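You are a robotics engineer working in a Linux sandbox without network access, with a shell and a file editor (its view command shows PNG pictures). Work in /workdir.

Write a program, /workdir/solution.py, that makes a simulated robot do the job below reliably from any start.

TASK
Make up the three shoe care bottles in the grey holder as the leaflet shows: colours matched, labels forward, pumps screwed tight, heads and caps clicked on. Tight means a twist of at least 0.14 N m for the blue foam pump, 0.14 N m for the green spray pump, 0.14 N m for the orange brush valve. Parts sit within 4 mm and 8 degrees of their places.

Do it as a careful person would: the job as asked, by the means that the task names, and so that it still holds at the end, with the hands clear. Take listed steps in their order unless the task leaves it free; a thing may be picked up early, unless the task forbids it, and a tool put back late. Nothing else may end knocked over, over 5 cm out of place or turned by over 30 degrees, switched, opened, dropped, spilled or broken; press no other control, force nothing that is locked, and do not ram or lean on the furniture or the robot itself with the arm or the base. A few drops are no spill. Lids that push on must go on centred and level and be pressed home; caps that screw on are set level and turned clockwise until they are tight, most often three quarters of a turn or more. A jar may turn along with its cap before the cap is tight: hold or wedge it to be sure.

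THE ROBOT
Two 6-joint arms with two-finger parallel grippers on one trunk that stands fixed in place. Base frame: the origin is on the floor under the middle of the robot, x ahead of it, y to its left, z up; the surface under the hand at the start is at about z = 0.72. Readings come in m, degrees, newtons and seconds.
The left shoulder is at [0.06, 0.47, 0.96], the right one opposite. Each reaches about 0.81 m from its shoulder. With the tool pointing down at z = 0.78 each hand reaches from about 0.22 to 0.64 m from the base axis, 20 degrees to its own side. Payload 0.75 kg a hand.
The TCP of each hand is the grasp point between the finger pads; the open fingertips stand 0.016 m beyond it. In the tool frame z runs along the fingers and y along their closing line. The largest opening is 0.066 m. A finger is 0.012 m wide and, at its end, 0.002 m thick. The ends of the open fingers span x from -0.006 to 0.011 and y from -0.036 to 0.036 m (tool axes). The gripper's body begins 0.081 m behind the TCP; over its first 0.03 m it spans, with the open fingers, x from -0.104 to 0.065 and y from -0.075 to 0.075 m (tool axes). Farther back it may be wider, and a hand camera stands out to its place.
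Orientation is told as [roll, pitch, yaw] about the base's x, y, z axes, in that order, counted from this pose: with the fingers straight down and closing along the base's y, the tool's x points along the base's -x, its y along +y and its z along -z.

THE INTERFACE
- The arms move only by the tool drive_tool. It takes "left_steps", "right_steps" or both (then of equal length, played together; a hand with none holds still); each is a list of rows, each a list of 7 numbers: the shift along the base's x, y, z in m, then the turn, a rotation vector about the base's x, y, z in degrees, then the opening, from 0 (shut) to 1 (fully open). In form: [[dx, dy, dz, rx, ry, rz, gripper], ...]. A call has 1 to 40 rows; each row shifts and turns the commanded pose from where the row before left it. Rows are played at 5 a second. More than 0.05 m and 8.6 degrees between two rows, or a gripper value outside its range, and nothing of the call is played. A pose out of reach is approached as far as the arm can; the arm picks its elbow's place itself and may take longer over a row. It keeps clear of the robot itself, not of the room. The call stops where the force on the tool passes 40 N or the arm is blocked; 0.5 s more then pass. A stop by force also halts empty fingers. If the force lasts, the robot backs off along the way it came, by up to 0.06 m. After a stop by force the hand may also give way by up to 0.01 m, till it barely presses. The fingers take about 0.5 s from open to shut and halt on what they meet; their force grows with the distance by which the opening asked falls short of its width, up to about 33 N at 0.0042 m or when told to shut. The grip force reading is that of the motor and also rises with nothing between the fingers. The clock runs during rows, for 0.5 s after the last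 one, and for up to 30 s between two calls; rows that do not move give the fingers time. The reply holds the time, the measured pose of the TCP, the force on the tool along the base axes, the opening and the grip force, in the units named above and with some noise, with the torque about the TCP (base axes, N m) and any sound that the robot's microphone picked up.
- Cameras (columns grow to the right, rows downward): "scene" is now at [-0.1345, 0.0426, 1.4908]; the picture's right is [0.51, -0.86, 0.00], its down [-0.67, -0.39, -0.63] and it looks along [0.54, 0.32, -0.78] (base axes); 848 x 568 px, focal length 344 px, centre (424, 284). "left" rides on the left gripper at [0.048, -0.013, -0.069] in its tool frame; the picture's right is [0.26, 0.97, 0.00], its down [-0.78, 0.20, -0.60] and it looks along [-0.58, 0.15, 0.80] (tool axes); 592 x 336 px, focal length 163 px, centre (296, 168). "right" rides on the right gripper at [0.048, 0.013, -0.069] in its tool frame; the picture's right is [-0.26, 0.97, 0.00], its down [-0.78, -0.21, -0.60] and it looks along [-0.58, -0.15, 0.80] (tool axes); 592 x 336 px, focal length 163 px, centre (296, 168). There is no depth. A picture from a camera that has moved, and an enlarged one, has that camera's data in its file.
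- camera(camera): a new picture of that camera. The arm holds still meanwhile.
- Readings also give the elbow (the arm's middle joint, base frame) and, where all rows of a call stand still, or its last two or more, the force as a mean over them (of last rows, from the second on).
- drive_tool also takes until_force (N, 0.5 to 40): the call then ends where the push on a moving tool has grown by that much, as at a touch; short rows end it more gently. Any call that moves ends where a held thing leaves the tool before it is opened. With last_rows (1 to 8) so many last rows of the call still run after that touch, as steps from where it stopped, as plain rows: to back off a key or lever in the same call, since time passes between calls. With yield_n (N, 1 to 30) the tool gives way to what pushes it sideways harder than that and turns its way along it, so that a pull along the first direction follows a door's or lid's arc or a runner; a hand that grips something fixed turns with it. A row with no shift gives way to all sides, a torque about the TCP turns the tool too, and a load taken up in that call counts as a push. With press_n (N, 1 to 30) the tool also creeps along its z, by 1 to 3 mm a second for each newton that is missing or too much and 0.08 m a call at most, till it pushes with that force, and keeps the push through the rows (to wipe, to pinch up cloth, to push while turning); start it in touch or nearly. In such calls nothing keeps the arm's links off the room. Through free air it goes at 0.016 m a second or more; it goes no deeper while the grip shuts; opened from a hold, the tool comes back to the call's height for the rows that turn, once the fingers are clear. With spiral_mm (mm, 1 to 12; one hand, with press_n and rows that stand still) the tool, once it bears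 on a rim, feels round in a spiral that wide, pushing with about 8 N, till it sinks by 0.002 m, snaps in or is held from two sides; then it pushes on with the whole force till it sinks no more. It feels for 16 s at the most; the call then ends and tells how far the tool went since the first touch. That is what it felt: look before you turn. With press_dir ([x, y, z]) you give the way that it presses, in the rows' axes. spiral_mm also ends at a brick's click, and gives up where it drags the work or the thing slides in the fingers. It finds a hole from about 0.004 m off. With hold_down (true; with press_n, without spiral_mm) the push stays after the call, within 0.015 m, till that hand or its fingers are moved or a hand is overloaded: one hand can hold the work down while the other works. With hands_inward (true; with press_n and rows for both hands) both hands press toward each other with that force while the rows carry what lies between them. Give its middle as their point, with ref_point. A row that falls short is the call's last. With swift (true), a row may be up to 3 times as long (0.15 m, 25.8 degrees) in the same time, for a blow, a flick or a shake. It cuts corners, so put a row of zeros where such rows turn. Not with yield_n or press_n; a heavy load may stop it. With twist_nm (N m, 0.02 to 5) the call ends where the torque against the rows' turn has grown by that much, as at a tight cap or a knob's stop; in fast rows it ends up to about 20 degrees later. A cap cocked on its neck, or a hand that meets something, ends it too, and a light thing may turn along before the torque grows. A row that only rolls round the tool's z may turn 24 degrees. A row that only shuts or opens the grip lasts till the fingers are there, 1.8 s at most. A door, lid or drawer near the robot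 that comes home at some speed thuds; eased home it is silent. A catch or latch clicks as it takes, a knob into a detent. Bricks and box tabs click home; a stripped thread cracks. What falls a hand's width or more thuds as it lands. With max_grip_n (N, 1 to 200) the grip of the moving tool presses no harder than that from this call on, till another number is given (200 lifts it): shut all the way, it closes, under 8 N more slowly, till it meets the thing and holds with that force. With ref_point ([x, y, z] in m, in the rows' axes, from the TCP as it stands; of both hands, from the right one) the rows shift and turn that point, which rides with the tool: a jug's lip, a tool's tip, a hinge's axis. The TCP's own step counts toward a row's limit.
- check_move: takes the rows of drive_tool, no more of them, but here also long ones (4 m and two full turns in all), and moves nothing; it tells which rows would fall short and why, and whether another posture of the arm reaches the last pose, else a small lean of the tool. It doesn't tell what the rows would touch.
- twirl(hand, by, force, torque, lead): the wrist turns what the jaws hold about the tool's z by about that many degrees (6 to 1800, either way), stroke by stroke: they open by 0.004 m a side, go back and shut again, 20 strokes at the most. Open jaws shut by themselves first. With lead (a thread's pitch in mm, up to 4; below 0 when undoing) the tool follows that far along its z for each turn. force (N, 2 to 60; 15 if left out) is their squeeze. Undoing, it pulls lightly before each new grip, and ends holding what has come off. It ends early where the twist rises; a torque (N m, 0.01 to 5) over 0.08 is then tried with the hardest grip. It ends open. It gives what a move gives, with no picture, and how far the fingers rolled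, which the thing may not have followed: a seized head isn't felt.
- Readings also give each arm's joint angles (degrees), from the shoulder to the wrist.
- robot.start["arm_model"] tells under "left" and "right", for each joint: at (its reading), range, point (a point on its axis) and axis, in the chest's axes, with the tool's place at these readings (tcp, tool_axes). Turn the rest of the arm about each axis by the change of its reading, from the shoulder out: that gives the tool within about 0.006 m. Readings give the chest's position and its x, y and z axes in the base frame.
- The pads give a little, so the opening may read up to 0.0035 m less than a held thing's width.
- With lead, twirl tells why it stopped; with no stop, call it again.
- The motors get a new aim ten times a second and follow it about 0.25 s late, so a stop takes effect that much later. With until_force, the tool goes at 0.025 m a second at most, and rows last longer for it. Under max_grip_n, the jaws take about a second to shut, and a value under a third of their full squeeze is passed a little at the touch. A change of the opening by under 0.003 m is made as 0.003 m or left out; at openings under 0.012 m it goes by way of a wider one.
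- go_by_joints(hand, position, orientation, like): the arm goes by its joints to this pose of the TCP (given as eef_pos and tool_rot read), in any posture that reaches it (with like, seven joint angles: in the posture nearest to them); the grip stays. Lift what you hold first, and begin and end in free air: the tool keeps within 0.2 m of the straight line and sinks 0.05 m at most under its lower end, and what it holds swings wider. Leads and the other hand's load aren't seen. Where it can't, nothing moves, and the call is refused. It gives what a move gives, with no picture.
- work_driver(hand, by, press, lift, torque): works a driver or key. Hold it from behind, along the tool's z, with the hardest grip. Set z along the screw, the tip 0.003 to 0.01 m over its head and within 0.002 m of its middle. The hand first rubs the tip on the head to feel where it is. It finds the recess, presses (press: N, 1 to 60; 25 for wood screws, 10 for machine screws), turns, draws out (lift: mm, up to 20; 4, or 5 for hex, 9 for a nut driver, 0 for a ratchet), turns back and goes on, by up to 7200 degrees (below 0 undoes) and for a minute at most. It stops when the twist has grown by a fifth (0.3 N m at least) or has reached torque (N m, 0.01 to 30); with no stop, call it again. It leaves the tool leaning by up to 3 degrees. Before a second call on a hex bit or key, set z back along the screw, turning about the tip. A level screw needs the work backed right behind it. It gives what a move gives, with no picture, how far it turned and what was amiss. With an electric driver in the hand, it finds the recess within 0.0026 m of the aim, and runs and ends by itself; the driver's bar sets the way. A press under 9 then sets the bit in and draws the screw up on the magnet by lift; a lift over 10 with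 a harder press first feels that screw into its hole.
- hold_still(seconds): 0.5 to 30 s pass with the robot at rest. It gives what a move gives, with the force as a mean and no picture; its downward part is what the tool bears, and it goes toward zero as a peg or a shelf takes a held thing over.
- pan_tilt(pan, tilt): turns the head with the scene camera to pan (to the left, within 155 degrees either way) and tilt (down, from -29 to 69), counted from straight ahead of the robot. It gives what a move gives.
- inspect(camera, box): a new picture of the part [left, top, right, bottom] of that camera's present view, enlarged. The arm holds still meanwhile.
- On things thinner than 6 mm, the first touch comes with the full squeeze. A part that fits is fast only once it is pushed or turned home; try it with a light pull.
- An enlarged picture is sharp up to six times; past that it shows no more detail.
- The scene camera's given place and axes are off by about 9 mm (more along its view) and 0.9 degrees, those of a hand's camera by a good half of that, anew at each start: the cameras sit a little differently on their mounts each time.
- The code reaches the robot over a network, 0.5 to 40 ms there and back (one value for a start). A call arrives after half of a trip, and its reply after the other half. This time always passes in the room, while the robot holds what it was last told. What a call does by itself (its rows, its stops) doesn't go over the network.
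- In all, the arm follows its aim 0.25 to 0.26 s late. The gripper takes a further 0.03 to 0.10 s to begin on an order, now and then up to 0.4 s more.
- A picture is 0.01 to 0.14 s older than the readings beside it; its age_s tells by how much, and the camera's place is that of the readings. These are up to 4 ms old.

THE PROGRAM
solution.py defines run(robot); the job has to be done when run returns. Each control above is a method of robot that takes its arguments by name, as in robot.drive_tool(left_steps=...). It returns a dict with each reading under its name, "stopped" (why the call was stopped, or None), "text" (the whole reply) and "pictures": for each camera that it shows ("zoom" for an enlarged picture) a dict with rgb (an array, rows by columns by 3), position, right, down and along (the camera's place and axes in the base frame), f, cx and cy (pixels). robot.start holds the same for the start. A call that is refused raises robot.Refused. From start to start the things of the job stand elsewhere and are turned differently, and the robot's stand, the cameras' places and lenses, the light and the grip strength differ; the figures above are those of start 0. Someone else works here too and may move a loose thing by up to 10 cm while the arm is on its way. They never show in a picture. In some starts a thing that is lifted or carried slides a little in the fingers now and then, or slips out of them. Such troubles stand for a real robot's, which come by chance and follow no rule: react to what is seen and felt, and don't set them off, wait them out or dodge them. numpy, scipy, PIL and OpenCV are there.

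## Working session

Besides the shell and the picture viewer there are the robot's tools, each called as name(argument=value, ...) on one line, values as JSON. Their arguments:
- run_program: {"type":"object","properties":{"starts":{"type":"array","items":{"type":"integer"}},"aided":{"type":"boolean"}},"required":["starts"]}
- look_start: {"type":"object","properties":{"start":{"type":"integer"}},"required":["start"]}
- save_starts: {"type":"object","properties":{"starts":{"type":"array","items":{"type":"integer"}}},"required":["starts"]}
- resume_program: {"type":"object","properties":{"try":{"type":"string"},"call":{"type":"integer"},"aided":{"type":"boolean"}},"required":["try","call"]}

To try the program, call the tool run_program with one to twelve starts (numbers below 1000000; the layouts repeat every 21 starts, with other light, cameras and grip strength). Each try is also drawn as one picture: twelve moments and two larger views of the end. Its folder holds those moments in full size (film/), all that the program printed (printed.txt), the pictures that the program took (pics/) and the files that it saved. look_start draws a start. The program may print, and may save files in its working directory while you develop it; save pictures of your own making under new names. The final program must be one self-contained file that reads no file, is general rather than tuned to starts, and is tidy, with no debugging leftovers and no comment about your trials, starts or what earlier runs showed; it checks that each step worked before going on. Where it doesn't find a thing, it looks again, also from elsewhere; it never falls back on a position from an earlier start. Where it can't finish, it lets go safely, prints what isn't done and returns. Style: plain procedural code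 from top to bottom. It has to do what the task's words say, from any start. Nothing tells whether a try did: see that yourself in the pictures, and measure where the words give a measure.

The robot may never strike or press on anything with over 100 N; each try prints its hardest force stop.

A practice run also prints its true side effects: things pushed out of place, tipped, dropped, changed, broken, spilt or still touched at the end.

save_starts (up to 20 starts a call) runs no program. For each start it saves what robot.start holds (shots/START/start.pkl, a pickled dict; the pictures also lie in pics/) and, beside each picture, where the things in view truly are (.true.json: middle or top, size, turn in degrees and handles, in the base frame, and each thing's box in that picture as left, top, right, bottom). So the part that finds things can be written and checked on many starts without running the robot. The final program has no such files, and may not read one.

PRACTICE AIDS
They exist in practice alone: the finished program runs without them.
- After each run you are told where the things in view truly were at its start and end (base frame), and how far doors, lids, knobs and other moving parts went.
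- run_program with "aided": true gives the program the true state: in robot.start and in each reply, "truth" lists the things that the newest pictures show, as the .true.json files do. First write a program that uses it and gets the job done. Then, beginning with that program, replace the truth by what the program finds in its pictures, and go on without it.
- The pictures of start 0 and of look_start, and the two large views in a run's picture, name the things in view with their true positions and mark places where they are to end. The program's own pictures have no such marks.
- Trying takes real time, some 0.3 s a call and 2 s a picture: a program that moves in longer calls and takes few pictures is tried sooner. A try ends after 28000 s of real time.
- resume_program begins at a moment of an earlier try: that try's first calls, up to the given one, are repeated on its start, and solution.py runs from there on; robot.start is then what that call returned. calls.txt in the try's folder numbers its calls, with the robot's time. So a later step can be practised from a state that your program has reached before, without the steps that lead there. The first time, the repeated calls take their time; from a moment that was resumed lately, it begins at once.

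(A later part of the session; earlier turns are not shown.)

```bash
cd /workdir && cat src/a_base.py src/b_shapes.py
```

```text
"""Makes up the three shoe care bottles in the grey holder, in the leaflet's order."""
import itertools

import cv2
import numpy as np
from scipy.spatial import ConvexHull
from scipy.spatial.transform import Rotation

MM = 0.001
DEG = np.pi / 180
UP = np.array([0.0, 0.0, 1.0])
TABLE_Z = 0.72
COLOURS = ("blue", "green", "orange")
KINDS = ("bottle", "pump", "head", "cap")


class Record:
    """A plain set of named fields."""

    def __init__(self, **fields):
        vars(self).update(fields)


class Trouble(Exception):
    """A step did not work."""


# ---------------------------------------------------------------- poses

def unit(v):
    return v / np.maximum(np.linalg.norm(v, axis=-1, keepdims=True), 1e-12)


def turn(vector):
    """Rotation matrix of a rotation vector."""
    return cv2.Rodrigues(np.asarray(vector, float))[0]


def turn_vector(matrix):
    return Rotation.from_matrix(matrix).as_rotvec()


def about(axis, angles):
    """Rotation matrices about the x (0), y (1) or z (2) axis."""
    angles = np.asarray(angles, float)
    i, j = (axis + 1) % 3, (axis + 2) % 3
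    matrix = np.zeros(angles.shape + (3, 3))
    matrix[..., axis, axis] = 1
    matrix[..., i, i] = matrix[..., j, j] = np.cos(angles)
    matrix[..., j, i] = np.sin(angles)
    matrix[..., i, j] = -np.sin(angles)
    return matrix


def frame(position=(0, 0, 0), axes=np.eye(3)):
    """A pose, or a stack of poses, as 4 x 4 matrices."""
    position, axes = np.asarray(position, float), np.asarray(axes, float)
    pose = np.zeros(np.broadcast_shapes(position.shape[:-1], axes.shape[:-2]) + (4, 4))
    pose[..., :3, :3], pose[..., :3, 3], pose[..., 3, 3] = axes, position, 1
    return pose


def inverse(pose):
    axes = np.swapaxes(pose[..., :3, :3], -1, -2)
    return frame(-(axes @ pose[..., :3, 3:])[..., 0], axes)


def carry(pose, points):
    """Points given in a pose's own axes, in the axes in which the pose is given."""
    points = np.asarray(points, float)
    if points.ndim == 1:
        return pose[..., :3, :3] @ points + pose[..., :3, 3]
    return points @ np.swapaxes(pose[..., :3, :3], -1, -2) + pose[..., None, :3, 3]


def motion(twist, pivot):
    """The motion that turns about the pivot by twist[3:] and shifts it by twist[:3]."""
    axes = turn(twist[3:])
    return frame(pivot + twist[:3] - axes @ pivot, axes)


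def twist_between(start, end):
    return np.r_[end[:3, 3] - start[:3, 3], turn_vector(end[:3, :3] @ start[:3, :3].T)]


def shifted(pose, shift):
    return frame(pose[..., :3, 3] + shift, pose[..., :3, :3])


def angle_between(a, b):
    return np.arccos(np.clip(np.sum(unit(a) * unit(b), axis=-1), -1, 1))


def swing(a, b):
    """The least rotation that takes direction a to direction b."""
    return turn(unit(np.cross(a, b) + [1e-9, 0, 0]) * angle_between(a, b))


def heading(direction):
    return np.arctan2(direction[..., 1], direction[..., 0])


def wrap(angle):
    return (angle + np.pi) % (2 * np.pi) - np.pi


# ---------------------------------------------------------------- shapes
# A shape is a few convex solids and flat marks. Its tone tells how each shows in a picture.
# Sizes are in mm; z runs up a part's axis, and labels face -x.

def ring(z, radius, count=40):
    angles = np.arange(count) * 2 * np.pi / count
    return np.c_[radius * np.cos(angles), radius * np.sin(angles), np.full(count, z)]


def solid(points, tone=None, coarse=None):
    points = np.asarray(points, float) * MM
    hull = ConvexHull(points if coarse is None else np.asarray(coarse, float) * MM)
    middle = (points.max(0) + points.min(0)) / 2
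    return Record(points=points, tone=tone, planes=np.unique(hull.equations.round(6), axis=0),
                  middle=middle, radius=np.linalg.norm(points - middle, axis=1).max())


def drum(z0, z1, radius, tone=None, bevel=0.4, radius0=None):
    """A cylinder or cone round the z axis, with its upper rim bevelled."""
    radius0 = radius0 or radius
    rings = [ring(z0, radius0), ring(z1 - bevel, radius), ring(z1, radius - bevel)]
    return solid(np.vstack(rings), tone, np.vstack([ring(z0, radius0, 16), ring(z1, radius, 16)]))


def block(low, high, tone=None):
    corners = np.array(list(itertools.product(*zip(low, high))), float)
    edges = [corners + (corners[::-1] - corners) * (np.arange(3) == axis) * part
             for axis in range(3) for part in (0, 0.2, 0.4)]
    return solid(np.vstack(edges), tone, corners)


def rounded_square(z, half, rounding, count=24):
    points = ring(z, rounding, count) @ about(2, np.pi / count)
    return points + np.sign(points) * (half - rounding, half - rounding, 0)


def mark(points, normal, tone):
    return Record(points=np.asarray(points, float) * MM, normal=np.array(normal, float), tone=tone)


def panel(x, y0, y1, z0, z1, tone):
    return mark([(x, y0, z0), (x, y1, z0), (x, y1, z1), (x, y0, z1)], (-1, 0, 0), tone)


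def square_mark(x, y, half_x, half_y, z, tone):
    return mark([(x + a * half_x, y + b * half_y, z) for a, b in ((1, 1), (1, -1), (-1, -1), (-1, 1))], UP, tone)


def shape_of(kind, colour=None):
    """The solids and marks of a thing. A pump's origin is in the mouth of its collar, the others' at their foot."""
    if kind == "bottle":
        rings = [rounded_square(z, half, 4.7) for z, half in ((0, 19.4), (1.5, 20.9), (85.6, 20.9), (87, 19.5))]
        coarse = [rounded_square(z, 21, 4, 8) for z in (0, 87)]
        return ([solid(np.vstack(rings), colour, np.vstack(coarse)), drum(87, 101.7, 11.7, colour, 1.0)],
                [mark(ring(101.7, 9.5), UP, "dark")])
    if kind == "pump":
        valve = np.vstack([ring(2, 6.4), ring(-14.3, 6.4), ring(-20.2, 3.0)])
        return [drum(0, 18.1, 17.6, colour, 0.8), drum(16, 26, 14, colour, 0.8), drum(24, 39.8, 3, "white"),
                solid(valve, "white", valve[::4]), drum(-64, -18, 2.2, "white")], []
    if kind == "head":
        bristles = [drum(12.5, 22, 9)] if colour == "orange" else []
        return [drum(0, 12.5 if bristles else 17.9, 10.3, colour, 1.5)] + bristles, [mark(ring(0, 3.4), -UP, "dark")]
    if kind == "cap":
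        return [drum(0, 40, 17.2, colour, 1.5)], [mark(ring(0, 14.8), -UP, "dark")]
    if kind == "holder":
        labels = [panel(-35.8, y - 31.3, y + 31.3, 10, 30.8, name) for name, y in zip(COLOURS, (75, 0, -75))]
        pockets = [square_mark(0, y, 21.65, 21.65, 37.5, "dark") for y in (75, 0, -75)]
        return [block((-35.8, -114.8, 0), (36, 114.8, 39), "dark"), block((-12, -135, 0), (12, 135, 7))], labels + pockets
    holes = [mark(ring(74, 7.3) + (x, 0, 0), UP, "dark") for x in (-68, 0, 68)]
    return ([block((-100, -22, 0), (100, 22, 74.8)), block((-100, -30, 0), (100, 30, 3))],
            holes + [square_mark(0, 0, 100, 22, 74.8, "light")])


def thing(kind, colour=None, pose=None, solids=None):
    solids, marks = shape_of(kind, colour) if solids is None else (solids, [])
    return Record(kind=kind, colour=colour, name=f"{colour} {kind}" if colour else kind,
                  solids=solids, marks=marks, pose=pose, fitted=False)


def corners(centre, half):
    return centre + np.array(list(itertools.product((-1, 1), repeat=3))) * half


def swollen(points, margin, tone=None):
    points = np.vstack([corners(point, margin) for point in np.asarray(points, float)])
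    return solid(points[ConvexHull(points).vertices], tone)


def finger_shape(width, margin=0.0):
    """Both fingers in the tool's axes: the tapered ends, which can be fitted, and the rest."""
    sections = [(16.5, -1.75, 8.2, 1.5), (-19.5, -14.7, 15, 18.1), (-33, -20.5, 21, 24.5), (-45, -26, 28, 27), (-70, -20, 20, 27)]
    solids = []
    for side in (-1, 1):
        points = [(x, side * (width / MM / 2 + y), z) for z, low, high, outer in sections
                  for x in (low, high) for y in (0.1 * (16 - z), outer)]
        solids += [swollen(points[:8], margin, None if margin else "dark"), swollen(points[4:], margin)]
    return solids


def hand_shape(side, width, margin=0.0):
    """The fingers, their rail, the motor, the two cameras and the wrist, in the tool's axes."""
    rail = np.vstack([corners((0, 0, -83), (20, 76, 13)), corners((0, 0, -93), (30, 35, 4))])
    motor = np.vstack([corners((-13, 0, -113), (26, 23, 18)), corners((-32, 0, -90), (7, 15, 8))])
    far_camera = [(x, y, z) for x, z in ((-103, -94), (-111, -117), (-74, -134), (-39, -130), (-39, -112)) for y in (-22, 22)]
    near_camera = np.vstack([corners((53.5, -14.5 * side, -79.5), half) for half in ((11, 9, 4), (5, 10, 11))]
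                            + [corners((22, -10 * side, -83), (2, 5, 4))])
    wrist = np.vstack([ring(z, radius, 8) for z, radius in ((-131, 25), (-180, 39), (-235, 39))])
    return finger_shape(width, margin) + [swollen(points, margin) for points in (rail, motor, far_camera, near_camera, wrist)]
```

```bash
cd /workdir && cat src/c_vision.py
```

```text
# ---------------------------------------------------------------- pictures and fitting

TONES = COLOURS + ("dark", "light", "white")
LEAST_STEP = np.array([0.07, 0.07, 0.07, 0.10, 0.08, 0.08])


def tone_maps(rgb):
    """For each tone, how strongly each pixel shows it, with the colour cast taken out."""
    image = cv2.GaussianBlur(rgb.astype(np.float32) / 255, (0, 0), 0.7)
    sample = image[::4, ::4].reshape(-1, 3)
    top, low = sample.max(1), sample.min(1)
    greys = sample[(top > 0.25) & (top < 0.97) & (top - low < 0.25 * top)]
    if len(greys) > 200:
        cast = np.median(greys / greys.mean(1, keepdims=True), axis=0) / (1.025, 1.01, 0.965)
        image = image / cast.astype(np.float32)
    red, green, blue = cv2.split(image)
    top = cv2.GaussianBlur(np.maximum(np.maximum(red, green), blue), (0, 0), 5) + 0.06
    least = np.minimum(np.minimum(red, green), blue)
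    light = (red + green + blue) / 3 / top
    maps = [np.minimum(blue - green, 0.67 * (blue - red)) / top,
            np.minimum(green - red, green - blue) / top,
            np.minimum(red - green, 2 * (green - blue) + 0.3 * (red - green)) / top]
    return [np.maximum(m, 0) for m in maps] + [-light, light, least / top]


def lens_of(picture):
    """A picture's camera, with its pose as read: x to the right, y down, z along the view."""
    u, _, vt = np.linalg.svd(np.c_[picture["right"], picture["down"], picture["along"]])
    return Record(pose=frame(picture["position"], u @ vt), f=picture["f"], screens=[],
                  centre=np.array([picture["cx"], picture["cy"]]) - 0.5, size=np.array(np.shape(picture["rgb"])[1::-1]))


def make_view(picture):
    view = lens_of(picture)
    view.maps = tone_maps(np.asarray(picture["rgb"]))
    view.brightness = np.max(picture["rgb"], axis=2)
    view.rgb = np.asarray(picture["rgb"])  #DBG
    return view


def project(view, points):
    local = carry(inverse(view.pose), points)
    depth = local[..., 2]
    return view.centre + view.f * local[..., :2] / np.maximum(depth, 1e-3)[..., None], depth


def rays(view, pixels):
    """Directions through the pixels, one unit long along the view."""
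    flat = (np.asarray(pixels, float) - view.centre) / view.f
    return np.concatenate([flat, np.ones(flat.shape[:-1] + (1,))], -1) @ view.pose[:3, :3].T


def on_level(view, pixels, z):
    ray = rays(view, pixels)
    return view.pose[:3, 3] + ray * ((z - view.pose[2, 3]) / np.minimum(ray[..., 2], -1e-6))[..., None]


def in_picture(view, pixels, border=2):
    return np.all((pixels >= border) & (pixels < view.size - border), axis=-1)


def read_map(image, pixels):
    flat = pixels.reshape(-1, 2).astype(np.float32)
    padded = np.zeros((-(-len(flat) // 1024) * 1024 or 1024, 2), np.float32)
    padded[:len(flat)] = flat
    values = cv2.remap(image, padded.reshape(-1, 1024, 2), None, cv2.INTER_LINEAR, borderMode=cv2.BORDER_REPLICATE)
    return values.ravel()[:len(flat)].reshape(pixels.shape[:-1])


def ray_depths(origin, directions, body, piece):
    """Where each ray enters a solid; infinity if it misses."""
    into = inverse(body.pose)
    start, local = carry(into, origin), directions @ into[:3, :3].T
    depths = np.full(len(local), np.inf)
    offset = piece.middle - start
    near = np.flatnonzero(np.sum(np.cross(unit(local), offset) ** 2, axis=1) < piece.radius ** 2)
    if len(near):
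        rate = local[near] @ piece.planes[:, :3].T
        cross = -(piece.planes[:, :3] @ start + piece.planes[:, 3]) / np.where(rate == 0, 1e-12, rate)
        enter = np.where(rate < 0, cross, -np.inf).max(1)
        leave = np.where(rate >= 0, cross, np.inf).min(1)
        hit = (enter < leave) & (leave > 0)
        depths[near[hit]] = enter[hit]
    return depths


def outline(view, points, count):
    """Samples round the outline of a convex set of points: places, pixels, outward normals."""
    pixels, depth = project(view, points)
    keep = depth > 0.012
    points, pixels, depth = points[keep], pixels[keep], depth[keep]
    if len(points) < 3 or np.any(pixels.max(0) < 0) or np.any(pixels.min(0) > view.size):
        return None
    a = cv2.convexHull(pixels.astype(np.float32), returnPoints=False).ravel()
    b = np.roll(a, -1)
    sides = pixels[b] - pixels[a]
    lengths = np.linalg.norm(sides, axis=1) + 1e-9
    ends = np.cumsum(lengths)
    step = np.clip(ends[-1] / count, 2.0, 12.0)
    along = np.arange(step / 2, ends[-1], step)
    k = np.searchsorted(ends, along)
    part = 1 - (ends[k] - along) / lengths[k]
    a, b = a[k], b[k]
    share = part * depth[a] / (part * depth[a] + (1 - part) * depth[b])
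    places = points[a] + share[:, None] * (points[b] - points[a])
    normals = sides[k][:, ::-1] * (1, -1) / lengths[k, None]
    spots = pixels[a] + part[:, None] * sides[k]
    keep = in_picture(view, spots, 4)
    return (places[keep], spots[keep], normals[keep]) if keep.any() else None


def visible_edges(view, bodies, others):
    """The bodies' edges that should show in the view, given everything that can hide them."""
    eye = view.pose[:3, 3]
    found, pieces = [], []
    for index, body in enumerate(bodies):
        facing = [m for m in body.marks
                  if unit(carry(inverse(body.pose), eye) - m.points.mean(0)) @ m.normal > 0.2]
        for piece in [s for s in body.solids if s.tone] + facing:
            samples = outline(view, carry(body.pose, piece.points), 70)
            if samples is not None:
                tags = (index, TONES.index(piece.tone), len(pieces), hasattr(piece, "normal"))
                found.append(np.c_[samples[0], samples[1], samples[2], np.tile(tags, (len(samples[0]), 1))])
                pieces.append(piece)
    table = np.vstack(found) if found else np.zeros((0, 11))
    owner, tone, source, flat = table[:, 7:].T.astype(int)
    pixels, normals = table[:, 3:5], table[:, 5:7]
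    depth = np.tile(project(view, table[:, :3])[1], 2)
    probes = rays(view, np.vstack([pixels + 2.5 * normals, pixels - 1.5 * normals]))
    hidden = np.zeros(len(probes), bool)
    behind, behind_tone = np.full(len(probes), np.inf), np.full(len(probes), -1)
    numbers = {piece: k for k, piece in enumerate(pieces)}
    for body in bodies + [b for b in others + view.screens if b not in bodies]:
        own_mark = np.tile((flat == 1) & np.array([b is body for b in bodies])[owner], 2)
        for piece in body.solids:
            hits = ray_depths(eye, probes, body, piece)
            hits[(np.tile(source, 2) == numbers.get(piece, -1)) | own_mark] = np.inf
            hidden |= hits < depth - 0.3 * MM
            nearer = hits < behind
            behind[nearer], behind_tone[nearer] = hits[nearer], TONES.index(piece.tone) if piece.tone else -1
    count = len(table)
    keep = ~hidden[:count] & ~hidden[count:] & (behind_tone[:count] != tone)
    visible_edges.pieces = [pieces[k] for k in source[keep]]  #DBG
    return Record(places=table[keep, :3], normals=normals[keep], owner=owner[keep], tone=tone[keep])


def edge_steps(view, tone, inner, outer):
    """How well the pairs of pixels look like the two sides of an edge of each tone, from 0 up."""
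    steps = np.zeros(inner.shape[:-1], np.float32)
    for k in np.unique(tone):
        inside, outside = read_map(view.maps[k], inner[tone == k]), read_map(view.maps[k], outer[tone == k])
        step = (inside - outside) / LEAST_STEP[k]
        steps[tone == k] = step * (outside < 0.8 * inside) if k < len(COLOURS) else step
    return np.maximum(steps, 0)


def match_edges(view, pixels, normals, tone, reach):
    """For each expected edge, how far along its normal the picture shows it (nan: not at all)."""
    reach = np.maximum(reach, 2.5)[:, None]
    offsets = np.linspace(-1, 1, 33) * reach
    gap = np.maximum(1.25, reach / 10)
    line = pixels[:, None] + offsets[..., None] * normals[:, None]
    across, along = (gap * normals)[:, None], (normals[:, ::-1] * (1, -1))[:, None]
    steps = sum(edge_steps(view, tone, line - across + s * along, line + across + s * along) for s in (-0.7, 0.7)) / 2
    before, here, after = steps[:, :-2], steps[:, 1:-1], steps[:, 2:]
    peaks = (here >= before) & (here > after) & (here > 0.5) & in_picture(view, line[:, 1:-1])
    merit = peaks * np.minimum(here, 3) ** 0.7 * np.exp(-(offsets[:, 1:-1] / reach) ** 2)
    rows, best = np.arange(len(pixels)), merit.argmax(1)
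    a, b, c = before[rows, best], here[rows, best], after[rows, best]
    found = offsets[rows, best + 1] + (a - c) / np.minimum(a - 2 * b + c, -1e-6) * reach[:, 0] / 32
    return np.where(merit[rows, best] > 0, found, np.nan)


def likely(shift_mm, turn_deg, axes=np.eye(3)):
    """The covariance of a motion, from how far along and about each axis it is likely to go."""
    both = np.kron(np.eye(2), axes)
    sigma = np.r_[np.broadcast_to(shift_mm, 3) * MM, np.broadcast_to(turn_deg, 3) * DEG] + 1e-6
    return both * sigma ** 2 @ both.T


def mover(members, pivot, spread):
    """Views or bodies that may move as one."""
    return Record(members=members, pivot=np.array(pivot, float), twist=np.zeros(6), spread=spread)


def edge_residuals(view, bodies, others, reach_mm):
    edges = visible_edges(view, bodies, others)
    edges.pixels, edges.depth = project(view, edges.places)
    edges.scale = view.f * MM / np.maximum(edges.depth, 0.05)
    edges.miss = match_edges(view, edges.pixels, edges.normals, edges.tone, reach_mm * edges.scale)
    return edges


def fit(views, bodies, others, movers, reaches):
    """Moves the movers till the bodies' edges lie on those in the views.

    Each mover is left with its twist and the covariance that remains. Returns, per body, how many
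    edge samples should show and how many do.
    """
    starts = {member: member.pose for mv in movers for member in mv.members}
    prior = np.zeros((6 * len(movers),) * 2)
    for k, mv in enumerate(movers):
        prior[6 * k:6 * k + 6, 6 * k:6 * k + 6] = np.linalg.inv(mv.spread)
    twist, normal = np.ravel([mv.twist for mv in movers]), prior

    def apply_twists():
        for member, pose in starts.items():
            member.pose = pose
        for k, mv in enumerate(movers):
            mv.twist = twist[6 * k:6 * k + 6]
            for member in mv.members:
                member.pose = motion(mv.twist, mv.pivot) @ member.pose

    apply_twists()
    for reach in reaches:
        rows, misses, noise, gate = [], [], [], []
        for view in views:
            edges = edge_residuals(view, bodies, others, reach)
            seen = ~np.isnan(edges.miss)
            flat = np.sum(edges.normals * (edges.pixels - view.centre), axis=1) / view.f
            pull = np.c_[edges.normals, -flat] @ view.pose[:3, :3].T * (view.f / edges.depth)[:, None]
            jacobian = np.zeros((len(pull), len(prior)))
            for k, mv in enumerate(movers):
                moves = np.array([body in mv.members for body in bodies], float)[edges.owner]
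                moves -= view in mv.members
                lever = edges.places - mv.pivot - mv.twist[:3]
                jacobian[:, 6 * k:6 * k + 6] = np.c_[pull, np.cross(lever, pull)] * moves[:, None]
            rows.append(jacobian[seen])
            misses.append(edges.miss[seen])
            noise.append((np.hypot(1.0, 0.5 * edges.scale) * np.where(edges.tone < 3, 1, 1.6))[seen])
            gate.append(np.maximum(0.7, 0.3 * reach * edges.scale)[seen])
        rows, misses, noise, gate = map(np.concatenate, (rows, misses, noise, gate))
        step = np.zeros(len(prior))
        for widen in (3, 2, 1.4, 1, 1):
            weight = 1 / (1 + ((misses - rows @ step) / (gate * widen)) ** 2) ** 2 / np.maximum(noise, gate) ** 2
            normal = prior + rows.T * weight @ rows
            step = np.linalg.solve(normal, rows.T * weight @ misses - prior @ twist)
        twist += step
        apply_twists()
    expected, agreed = np.zeros(len(bodies)), np.zeros(len(bodies))
    for view in views:
        edges = edge_residuals(view, bodies, others, 1.5)
        good = np.abs(np.nan_to_num(edges.miss, nan=99)) < np.maximum(1.25, 0.8 * edges.scale)
        expected += np.bincount(edges.owner, minlength=len(bodies))
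        agreed += np.bincount(edges.owner[good], minlength=len(bodies))
    for k, mv in enumerate(movers):
        mv.remains = np.linalg.inv(normal)[6 * k:6 * k + 6, 6 * k:6 * k + 6]
    return Record(expected=expected, agreed=agreed, share=agreed / np.maximum(expected, 1))


def motion_scores(view, edges, motions, blur):
    """Scores each of the motions by how well the moved edges lie on the picture's, within a blur in pixels."""
    if not len(edges.places):
        return np.zeros(len(motions))
    pick = slice(None, None, len(edges.places) // 250 + 1)
    pixels = project(view, carry(motions, edges.places[pick]))[0].swapaxes(0, 1)
    across = blur * edges.normals[pick, None]
    steps = edge_steps(view, edges.tone[pick], pixels - across, pixels + across)
    return np.mean(np.minimum(steps, np.where(edges.tone[pick] < 3, 3, 2)[:, None]) * in_picture(view, pixels), axis=0)


def search(views, bodies, others, spread, pivot, reach_mm):
    """The motion, within a spread, that best lays the bodies on the pictures."""
    draws, twist = np.random.default_rng(0).normal(size=(2000, 6)) @ np.linalg.cholesky(spread).T, np.zeros(6)
    sights = [(view, visible_edges(view, bodies, others)) for view in views]
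    for scale, share in ((1.3, 1), (0.45, 0.7), (0.15, 0.4)):
        twists, scores = twist + scale * draws, np.zeros(len(draws))
        axes = Rotation.from_rotvec(twists[:, 3:]).as_matrix()
        motions = frame(pivot + twists[:, :3] - axes @ pivot, axes)
        for view, edges in sights:
            if len(edges.places):
                blur = share * reach_mm * MM * view.f / np.median(project(view, edges.places)[1])
                scores += len(edges.places) * motion_scores(view, edges, motions, max(blur, 1.5))
        twist = twists[scores.argmax()] if scores.any() else twist
    return twist


def clear_sight(view, points, bodies):
    """Which of the points the camera sees, with none of the bodies in the way."""
    pixels, depth = project(view, points)
    seen = in_picture(view, pixels, 4) & (depth > 0.03)
    eye = view.pose[:3, 3]
    for body in bodies + view.screens:
        for piece in body.solids:
            seen[seen] = ray_depths(eye, points[seen] - eye, body, piece) > 0.995
    return seen
```

```bash
cd /workdir && cat src/d_arms.py
```

```text
# ---------------------------------------------------------------- the arms
# Joint angles are waist, shoulder, elbow, forearm roll, wrist pitch and wrist roll. "Read" poses
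# are those that the motors report; "true" ones have the calibration applied.

UPPER_ARM, FOREARM, HAND_LENGTH, ELBOW_BEND = np.hypot(0.3, 0.06), 0.3, 0.2, np.arctan2(0.06, 0.3)
WRIST_TO_TOOL = np.array([[0, 0, 1.0], [0, 1, 0], [-1, 0, 0]])
JOINT_LOW = np.array([-110, -90, 36, -160, 14, -165]) * DEG
JOINT_HIGH = np.array([110, 66, 165, 160, 120, 165]) * DEG
STIFFNESS = np.array([43, 265, 227, 10, 37, 10.0])
SAG = np.array([0, 0.177, 0.17, 0.72, 0.47, 0]) * DEG
FRICTION = np.array([0.24, 0.15, 0.33, 0.083, 0.11, 0.22]) * DEG
LOAD_FRICTION = np.array([0, 0.085, 0, 0.08, 0, 0]) * DEG
JERK = np.array([0.08, 0.12, 0.17, 0.13, 0.2, 0.15]) * DEG
FULL_OPENING = 0.066
THIN = 5 * MM
FELL_SHORT = "the arm fell short"

# The calibration: joint zeros, joint flex per N m, the arm's base, the camera's mount, a local rest.
ZEROS, FLEX, BASE, MOUNT, LOCAL = (slice(k, k + 6) for k in range(0, 30, 6))
BASE_PIVOT = np.array([0.45, 0, TABLE_Z])
CALIBRATION_SIGMA = np.r_[np.full(6, 2.0 * DEG), np.array([0, 0.15, 0.6, 0.6, 0.8, 0]) * DEG,
                          np.array([14, 14, 3]) * MM, np.array([0.15, 0.15, 1.2]) * DEG,
                          np.full(3, 6 * MM), np.full(3, 0.45 * DEG), np.full(3, 1.0 * MM), np.full(3, 0.25 * DEG)]


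def read_tool(reply, name):
    roll, pitch, yaw = np.array(reply[name + "_tool_rot"]) * DEG
    return frame(reply[name + "_eef_pos"], about(2, yaw) @ about(1, pitch) @ about(0, roll) @ np.diag([-1.0, 1, -1]))


def make_arm(start, name, side):
    lens = lens_of(start["pictures"][name])
    arm = Record(name=name, side=side, shoulder=np.array([0.06, 0.47 * side, 0.96]), lens=lens,
                 mount=inverse(read_tool(start, name)) @ lens.pose, looked_from=np.zeros(6),
                 state=np.zeros(30), spread=np.diag(CALIBRATION_SIGMA ** 2 + 1e-14),
                 opening=FULL_OPENING, load=None, in_hand=None, grip_width=0.0)
    arm.q = joints_for(arm, read_tool(start, name))
    lose_aim(arm)
    return arm


def other_arm(cell, arm):
    return cell.arms[arm is cell.arms[0]]


def links(arm, q):
    """The tool's read pose, with each joint's place and axis, at joint angles q."""
    waist = about(2, q[..., 0])
    elbow = arm.shoulder + (waist @ about(1, q[..., 1] + ELBOW_BEND))[..., 2] * UPPER_ARM
    forearm = waist @ about(1, q[..., 1] + q[..., 2] - np.pi / 2)
    wrist = elbow + forearm[..., 0] * FOREARM
    rolled = forearm @ about(0, q[..., 3])
    hand = rolled @ about(1, q[..., 4])
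    shoulder = arm.shoulder + 0 * elbow
    return Record(tool=frame(wrist + hand[..., 0] * HAND_LENGTH, hand @ about(0, q[..., 5]) @ WRIST_TO_TOOL),
                  places=np.stack([shoulder, shoulder, elbow, wrist, wrist, wrist], -2),
                  axes=np.stack([waist[..., 2], waist[..., 1], waist[..., 1], forearm[..., 0], rolled[..., 1], hand[..., 0]], -2))


def joints_for(arm, tool):
    """The joint angles that give a read pose; the elbow is straight where that is out of reach."""
    wrist = tool[..., :3, 3] - tool[..., :3, 2] * HAND_LENGTH - arm.shoulder
    cosine = (np.sum(wrist ** 2, -1) - UPPER_ARM ** 2 - FOREARM ** 2) / (2 * UPPER_ARM * FOREARM)
    bend = np.arccos(np.clip(cosine, -1, 1))
    lean = (np.arctan2(np.hypot(wrist[..., 0], wrist[..., 1]), wrist[..., 2])
            - np.arctan2(FOREARM * np.sin(bend), UPPER_ARM + FOREARM * np.cos(bend)))
    forearm = about(2, heading(wrist)) @ about(1, lean + bend - np.pi / 2)
    rest = np.swapaxes(forearm, -1, -2) @ tool[..., :3, :3] @ WRIST_TO_TOOL.T
    return np.stack([heading(wrist), lean - ELBOW_BEND, bend + ELBOW_BEND,
                     np.arctan2(rest[..., 1, 0], -rest[..., 2, 0]), np.arccos(np.clip(rest[..., 0, 0], -1, 1)),
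                     np.arctan2(rest[..., 0, 1], rest[..., 0, 2])], -1)


def joint_room(q):
    return np.minimum(q - JOINT_LOW, JOINT_HIGH - q).min(-1)


def joint_loads(chain, point, force):
    """The torques on the joints from a force at a point of the hand."""
    return np.sum(np.cross(point[..., None, :] - chain.places, np.asarray(force)[..., None, :]) * chain.axes, -1)


def weight_loads(arm, q):
    chain = links(arm, q)
    shoulder, elbow, wrist = (chain.places[..., k, :] for k in (0, 2, 3))
    loads = joint_loads(chain, carry(chain.tool, (-0.012, 0, -0.115)), -7.4 * UP)
    loads += joint_loads(chain, (elbow + wrist) / 2, -7.4 * UP) * (np.arange(6) < 3)
    loads += joint_loads(chain, (shoulder + elbow) / 2, -7.8 * UP) * (np.arange(6) < 2)
    if arm.load is not None and arm.load.kind == "bottle":
        loads += joint_loads(chain, chain.tool[..., :3, 3], -1.2 * UP)
    return loads


def true_tool(arm, q, state=None):
    state = arm.state if state is None else state
    tool = links(arm, q + state[ZEROS] + state[FLEX] * weight_loads(arm, q)).tool
    tool = motion(state[BASE], BASE_PIVOT) @ tool
    return frame(tool[..., :3, 3] + state[LOCAL][:3], turn(state[LOCAL][3:]) @ tool[..., :3, :3])


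def true_mount(arm, state=None):
    return motion((arm.state if state is None else state)[MOUNT], arm.mount[:3, 3]) @ arm.mount


def joints_to_reach(arm, tool):
    """The joint readings at which the tool truly has these poses."""
    tool = frame(tool[..., :3, 3] - arm.state[LOCAL][:3], turn(-arm.state[LOCAL][3:]) @ tool[..., :3, :3])
    q = joints_for(arm, inverse(motion(arm.state[BASE], BASE_PIVOT)) @ tool) - arm.state[ZEROS]
    return q - arm.state[FLEX] * weight_loads(arm, q - arm.state[FLEX] * weight_loads(arm, q))


def tool_pose(position, towards=0.0, lean=0.0, roll=0.0):
    """The tool pointing down, leant out towards a heading and rolled about its own axis."""
    return frame(position, about(2, towards) @ about(1, -np.asarray(lean)) @ np.diag([-1.0, 1, -1]) @ about(2, roll))


def take_readings(cell, reply):
    for arm in cell.arms:
        arm.q = joints_for(arm, read_tool(reply, arm.name))
        arm.width = reply[arm.name + "_width"]
        arm.force, arm.torque = np.array(reply[arm.name + "_ft_force"]), np.array(reply[arm.name + "_wrist_torque"])
        place_hand(arm)
    cell.reply = reply
    cell.snapped |= "snap" in str(reply.get("heard"))


def place_hand(arm):
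    arm.tool = true_tool(arm, arm.q)
    if arm.load is not None:
        arm.load.pose = arm.tool @ arm.in_hand


def dead_band(arm, q):
    """The aim that would hold the joints at q without friction, and how far friction lets it stray."""
    loads = weight_loads(arm, q)
    return q - SAG * loads, FRICTION + LOAD_FRICTION * np.abs(loads)


def play(cell, arm, aims, openings=None, **options):
    """Sends joint aims to the arm as rows. Returns why it was stopped, if it was."""
    poses = links(arm, np.vstack([arm.aim, aims])).tool
    openings = np.broadcast_to(arm.opening if openings is None else openings, len(aims))
    rows, reached = [], []
    for start, end, aim, opening in zip(poses, poses[1:], aims, openings):
        twist = twist_between(start, end)
        count = int(max(np.linalg.norm(twist[:3]) / 0.048, np.linalg.norm(twist[3:]) / (8.4 * DEG))) + 1
        rows += [[*map(float, np.r_[twist[:3], twist[3:] / DEG] / count), float(np.clip(opening / FULL_OPENING, 0, 1))]] * count
        reached += [aim] * count
    arm.aim, arm.opening = aims[-1], openings[-1]
    for first in range(0, len(rows), 40):
        take_readings(cell, cell.robot.drive_tool(**{arm.name + "_steps": rows[first:first + 40]}, **options))
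        trace(cell, arm, "play", len(rows), options)  #DBG
        astray = np.abs(arm.q - reached[first:first + 40][-1])[:3].max() > 9 * DEG
        stopped = cell.reply["stopped"] or (FELL_SHORT if astray or "out of reach" in cell.reply["text"] else None)
        if stopped:
            lose_aim(arm)
        check_loads(cell)
        if stopped:
            return stopped
    return None


def check_loads(cell):
    for arm in cell.arms:
        if arm.load is not None and arm.grip_width > THIN and arm.width < 0.3 * arm.grip_width:
            part, arm.load = arm.load, None
            part.pose, cell.upset = None, True
            raise Trouble(f"the {part.name} slipped out of the fingers")


def lose_aim(arm):
    """At the start and after a stop, the aim is only known to be near the arm."""
    arm.aim, arm.aim_spread = dead_band(arm, arm.q)[0], likely(3, 0.6)


def led_aims(arm, path):
    """Aims that take the joints along a path, leading each by its friction; and the last lead."""
    behind, ways = arm.q, []
    for q in path:
        behind = np.clip(behind, q - 0.03 * DEG, q + 0.03 * DEG)
        ways.append((q - behind) / (0.03 * DEG))
    middle, band = dead_band(arm, path)
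    return middle + band * ways, (band * ways)[-1]


def follow(cell, arm, path, free=True, **options):
    """Takes the joints along a path, and then the aim to the middle of the friction's band, where they do not creep.

    In free air, the joints that moved tell by where they stop where the aim truly is.
    """
    start, path = arm.q, np.atleast_2d(path)
    aims, lead = led_aims(arm, path)
    stopped = play(cell, arm, np.vstack([aims, aims[-1], aims[-1], aims[-1] - lead]), **options)
    log('      err', ((arm.q - path[-1]) / DEG).round(2), 'way', np.sign(lead), tw(twist_between(links(arm, path[-1]).tool, links(arm, arm.q).tool))[:3])  #DBG
    arm.aim_spread = arm.aim_spread + likely(0.2, 0.02)
    band = dead_band(arm, path[-1])[1]
    ways = np.where(np.abs(path - start).max(0) > 2 * DEG, np.trunc(1.01 * lead / band), np.trunc((arm.q - start) / (0.2 * DEG)).clip(-1, 1))
    if free and not stopped and ways.any():
        correct_aim(arm, arm.q + ways * band - lead - path[-1], ways != 0)
    return stopped


def correct_aim(arm, misses, telling):
    """Takes the misses of some joints into the aim, whose error is a shift along the base's axes and a turn about the tool's."""
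    chain = links(arm, arm.q)
    rates = np.linalg.inv(np.c_[np.cross(chain.axes, chain.tool[:3, 3] - chain.places), chain.axes @ chain.tool[:3, :3]].T)
    seen, misses, noise = rates[telling], misses[telling], np.diag(JERK[telling] ** 2)
    expected = seen @ arm.aim_spread @ seen.T
    oddness = misses @ np.linalg.solve(expected + noise, misses) / len(misses)
    gain = arm.aim_spread @ seen.T @ np.linalg.inv(expected + noise * max(1, oddness / 2))
    arm.aim, arm.aim_spread = arm.aim + rates @ gain @ misses, arm.aim_spread - gain @ seen @ arm.aim_spread


def eased(count):
    """Fractions of a way that start and end slowly."""
    rate = np.minimum(np.minimum(np.arange(1, count + 1), 0.8 * np.arange(count, 0, -1) - 0.4), 3)
    return np.cumsum(rate) / rate.sum()


def line(start, end, step=0.01):
    """Poses along the straight way between two poses, about a step apart."""
    twist = twist_between(start, end)
    count = int(max(np.linalg.norm(twist[:3]) / step, np.linalg.norm(twist[3:]) / (5 * DEG))) + 2
    return np.array([motion(twist * part, start[:3, 3]) @ start for part in eased(count)])


def settle(cell, arm, goal, point, within, height_weight=0.7, tries=10):
    """Corrects the tool till a point that rides with it is about where the goal puts it. Returns whether it is.

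    Each joint moves in small jerks, so a correction uses only those that it needs.
    """
    weights = np.array([1, 1, height_weight, 0.02, 0.02, 0.02])
    for tried in itertools.count():
        chain, place = links(arm, arm.q), carry(arm.tool, point)
        miss = np.r_[carry(goal, point) - place, twist_between(arm.tool, goal)[3:]] * weights
        there = np.linalg.norm(miss) < within * (1 + 0.12 * tried)
        if there or tried == tries:
            log("    settled", there, tried, round(np.linalg.norm(miss) / MM, 1))  #DBG
            return there
        rates = (np.c_[np.cross(chain.axes, carry(chain.tool, point) - chain.places), chain.axes] * weights).T
        options = []
        for used in list(itertools.product((0, 1), repeat=6))[1:]:
            step = np.linalg.solve((rates * used).T @ (rates * used) + 1e-4 * np.eye(6), (rates * used).T @ miss)
            options.append((np.sum((miss - rates @ step) ** 2) + 0.5 * np.sum((rates * JERK * used) ** 2) + 2e-3 * step @ step, step))
        if follow(cell, arm, arm.q + min(options, key=lambda option: option[0])[1]):
            return False


def move_straight(cell, arm, goal, step=0.01, **options):
    return follow(cell, arm, joints_to_reach(arm, line(arm.tool, goal, step)), **options)


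def set_opening(cell, arm, opening, **options):
    play(cell, arm, np.tile(arm.aim, (4, 1)), opening, **options)
```

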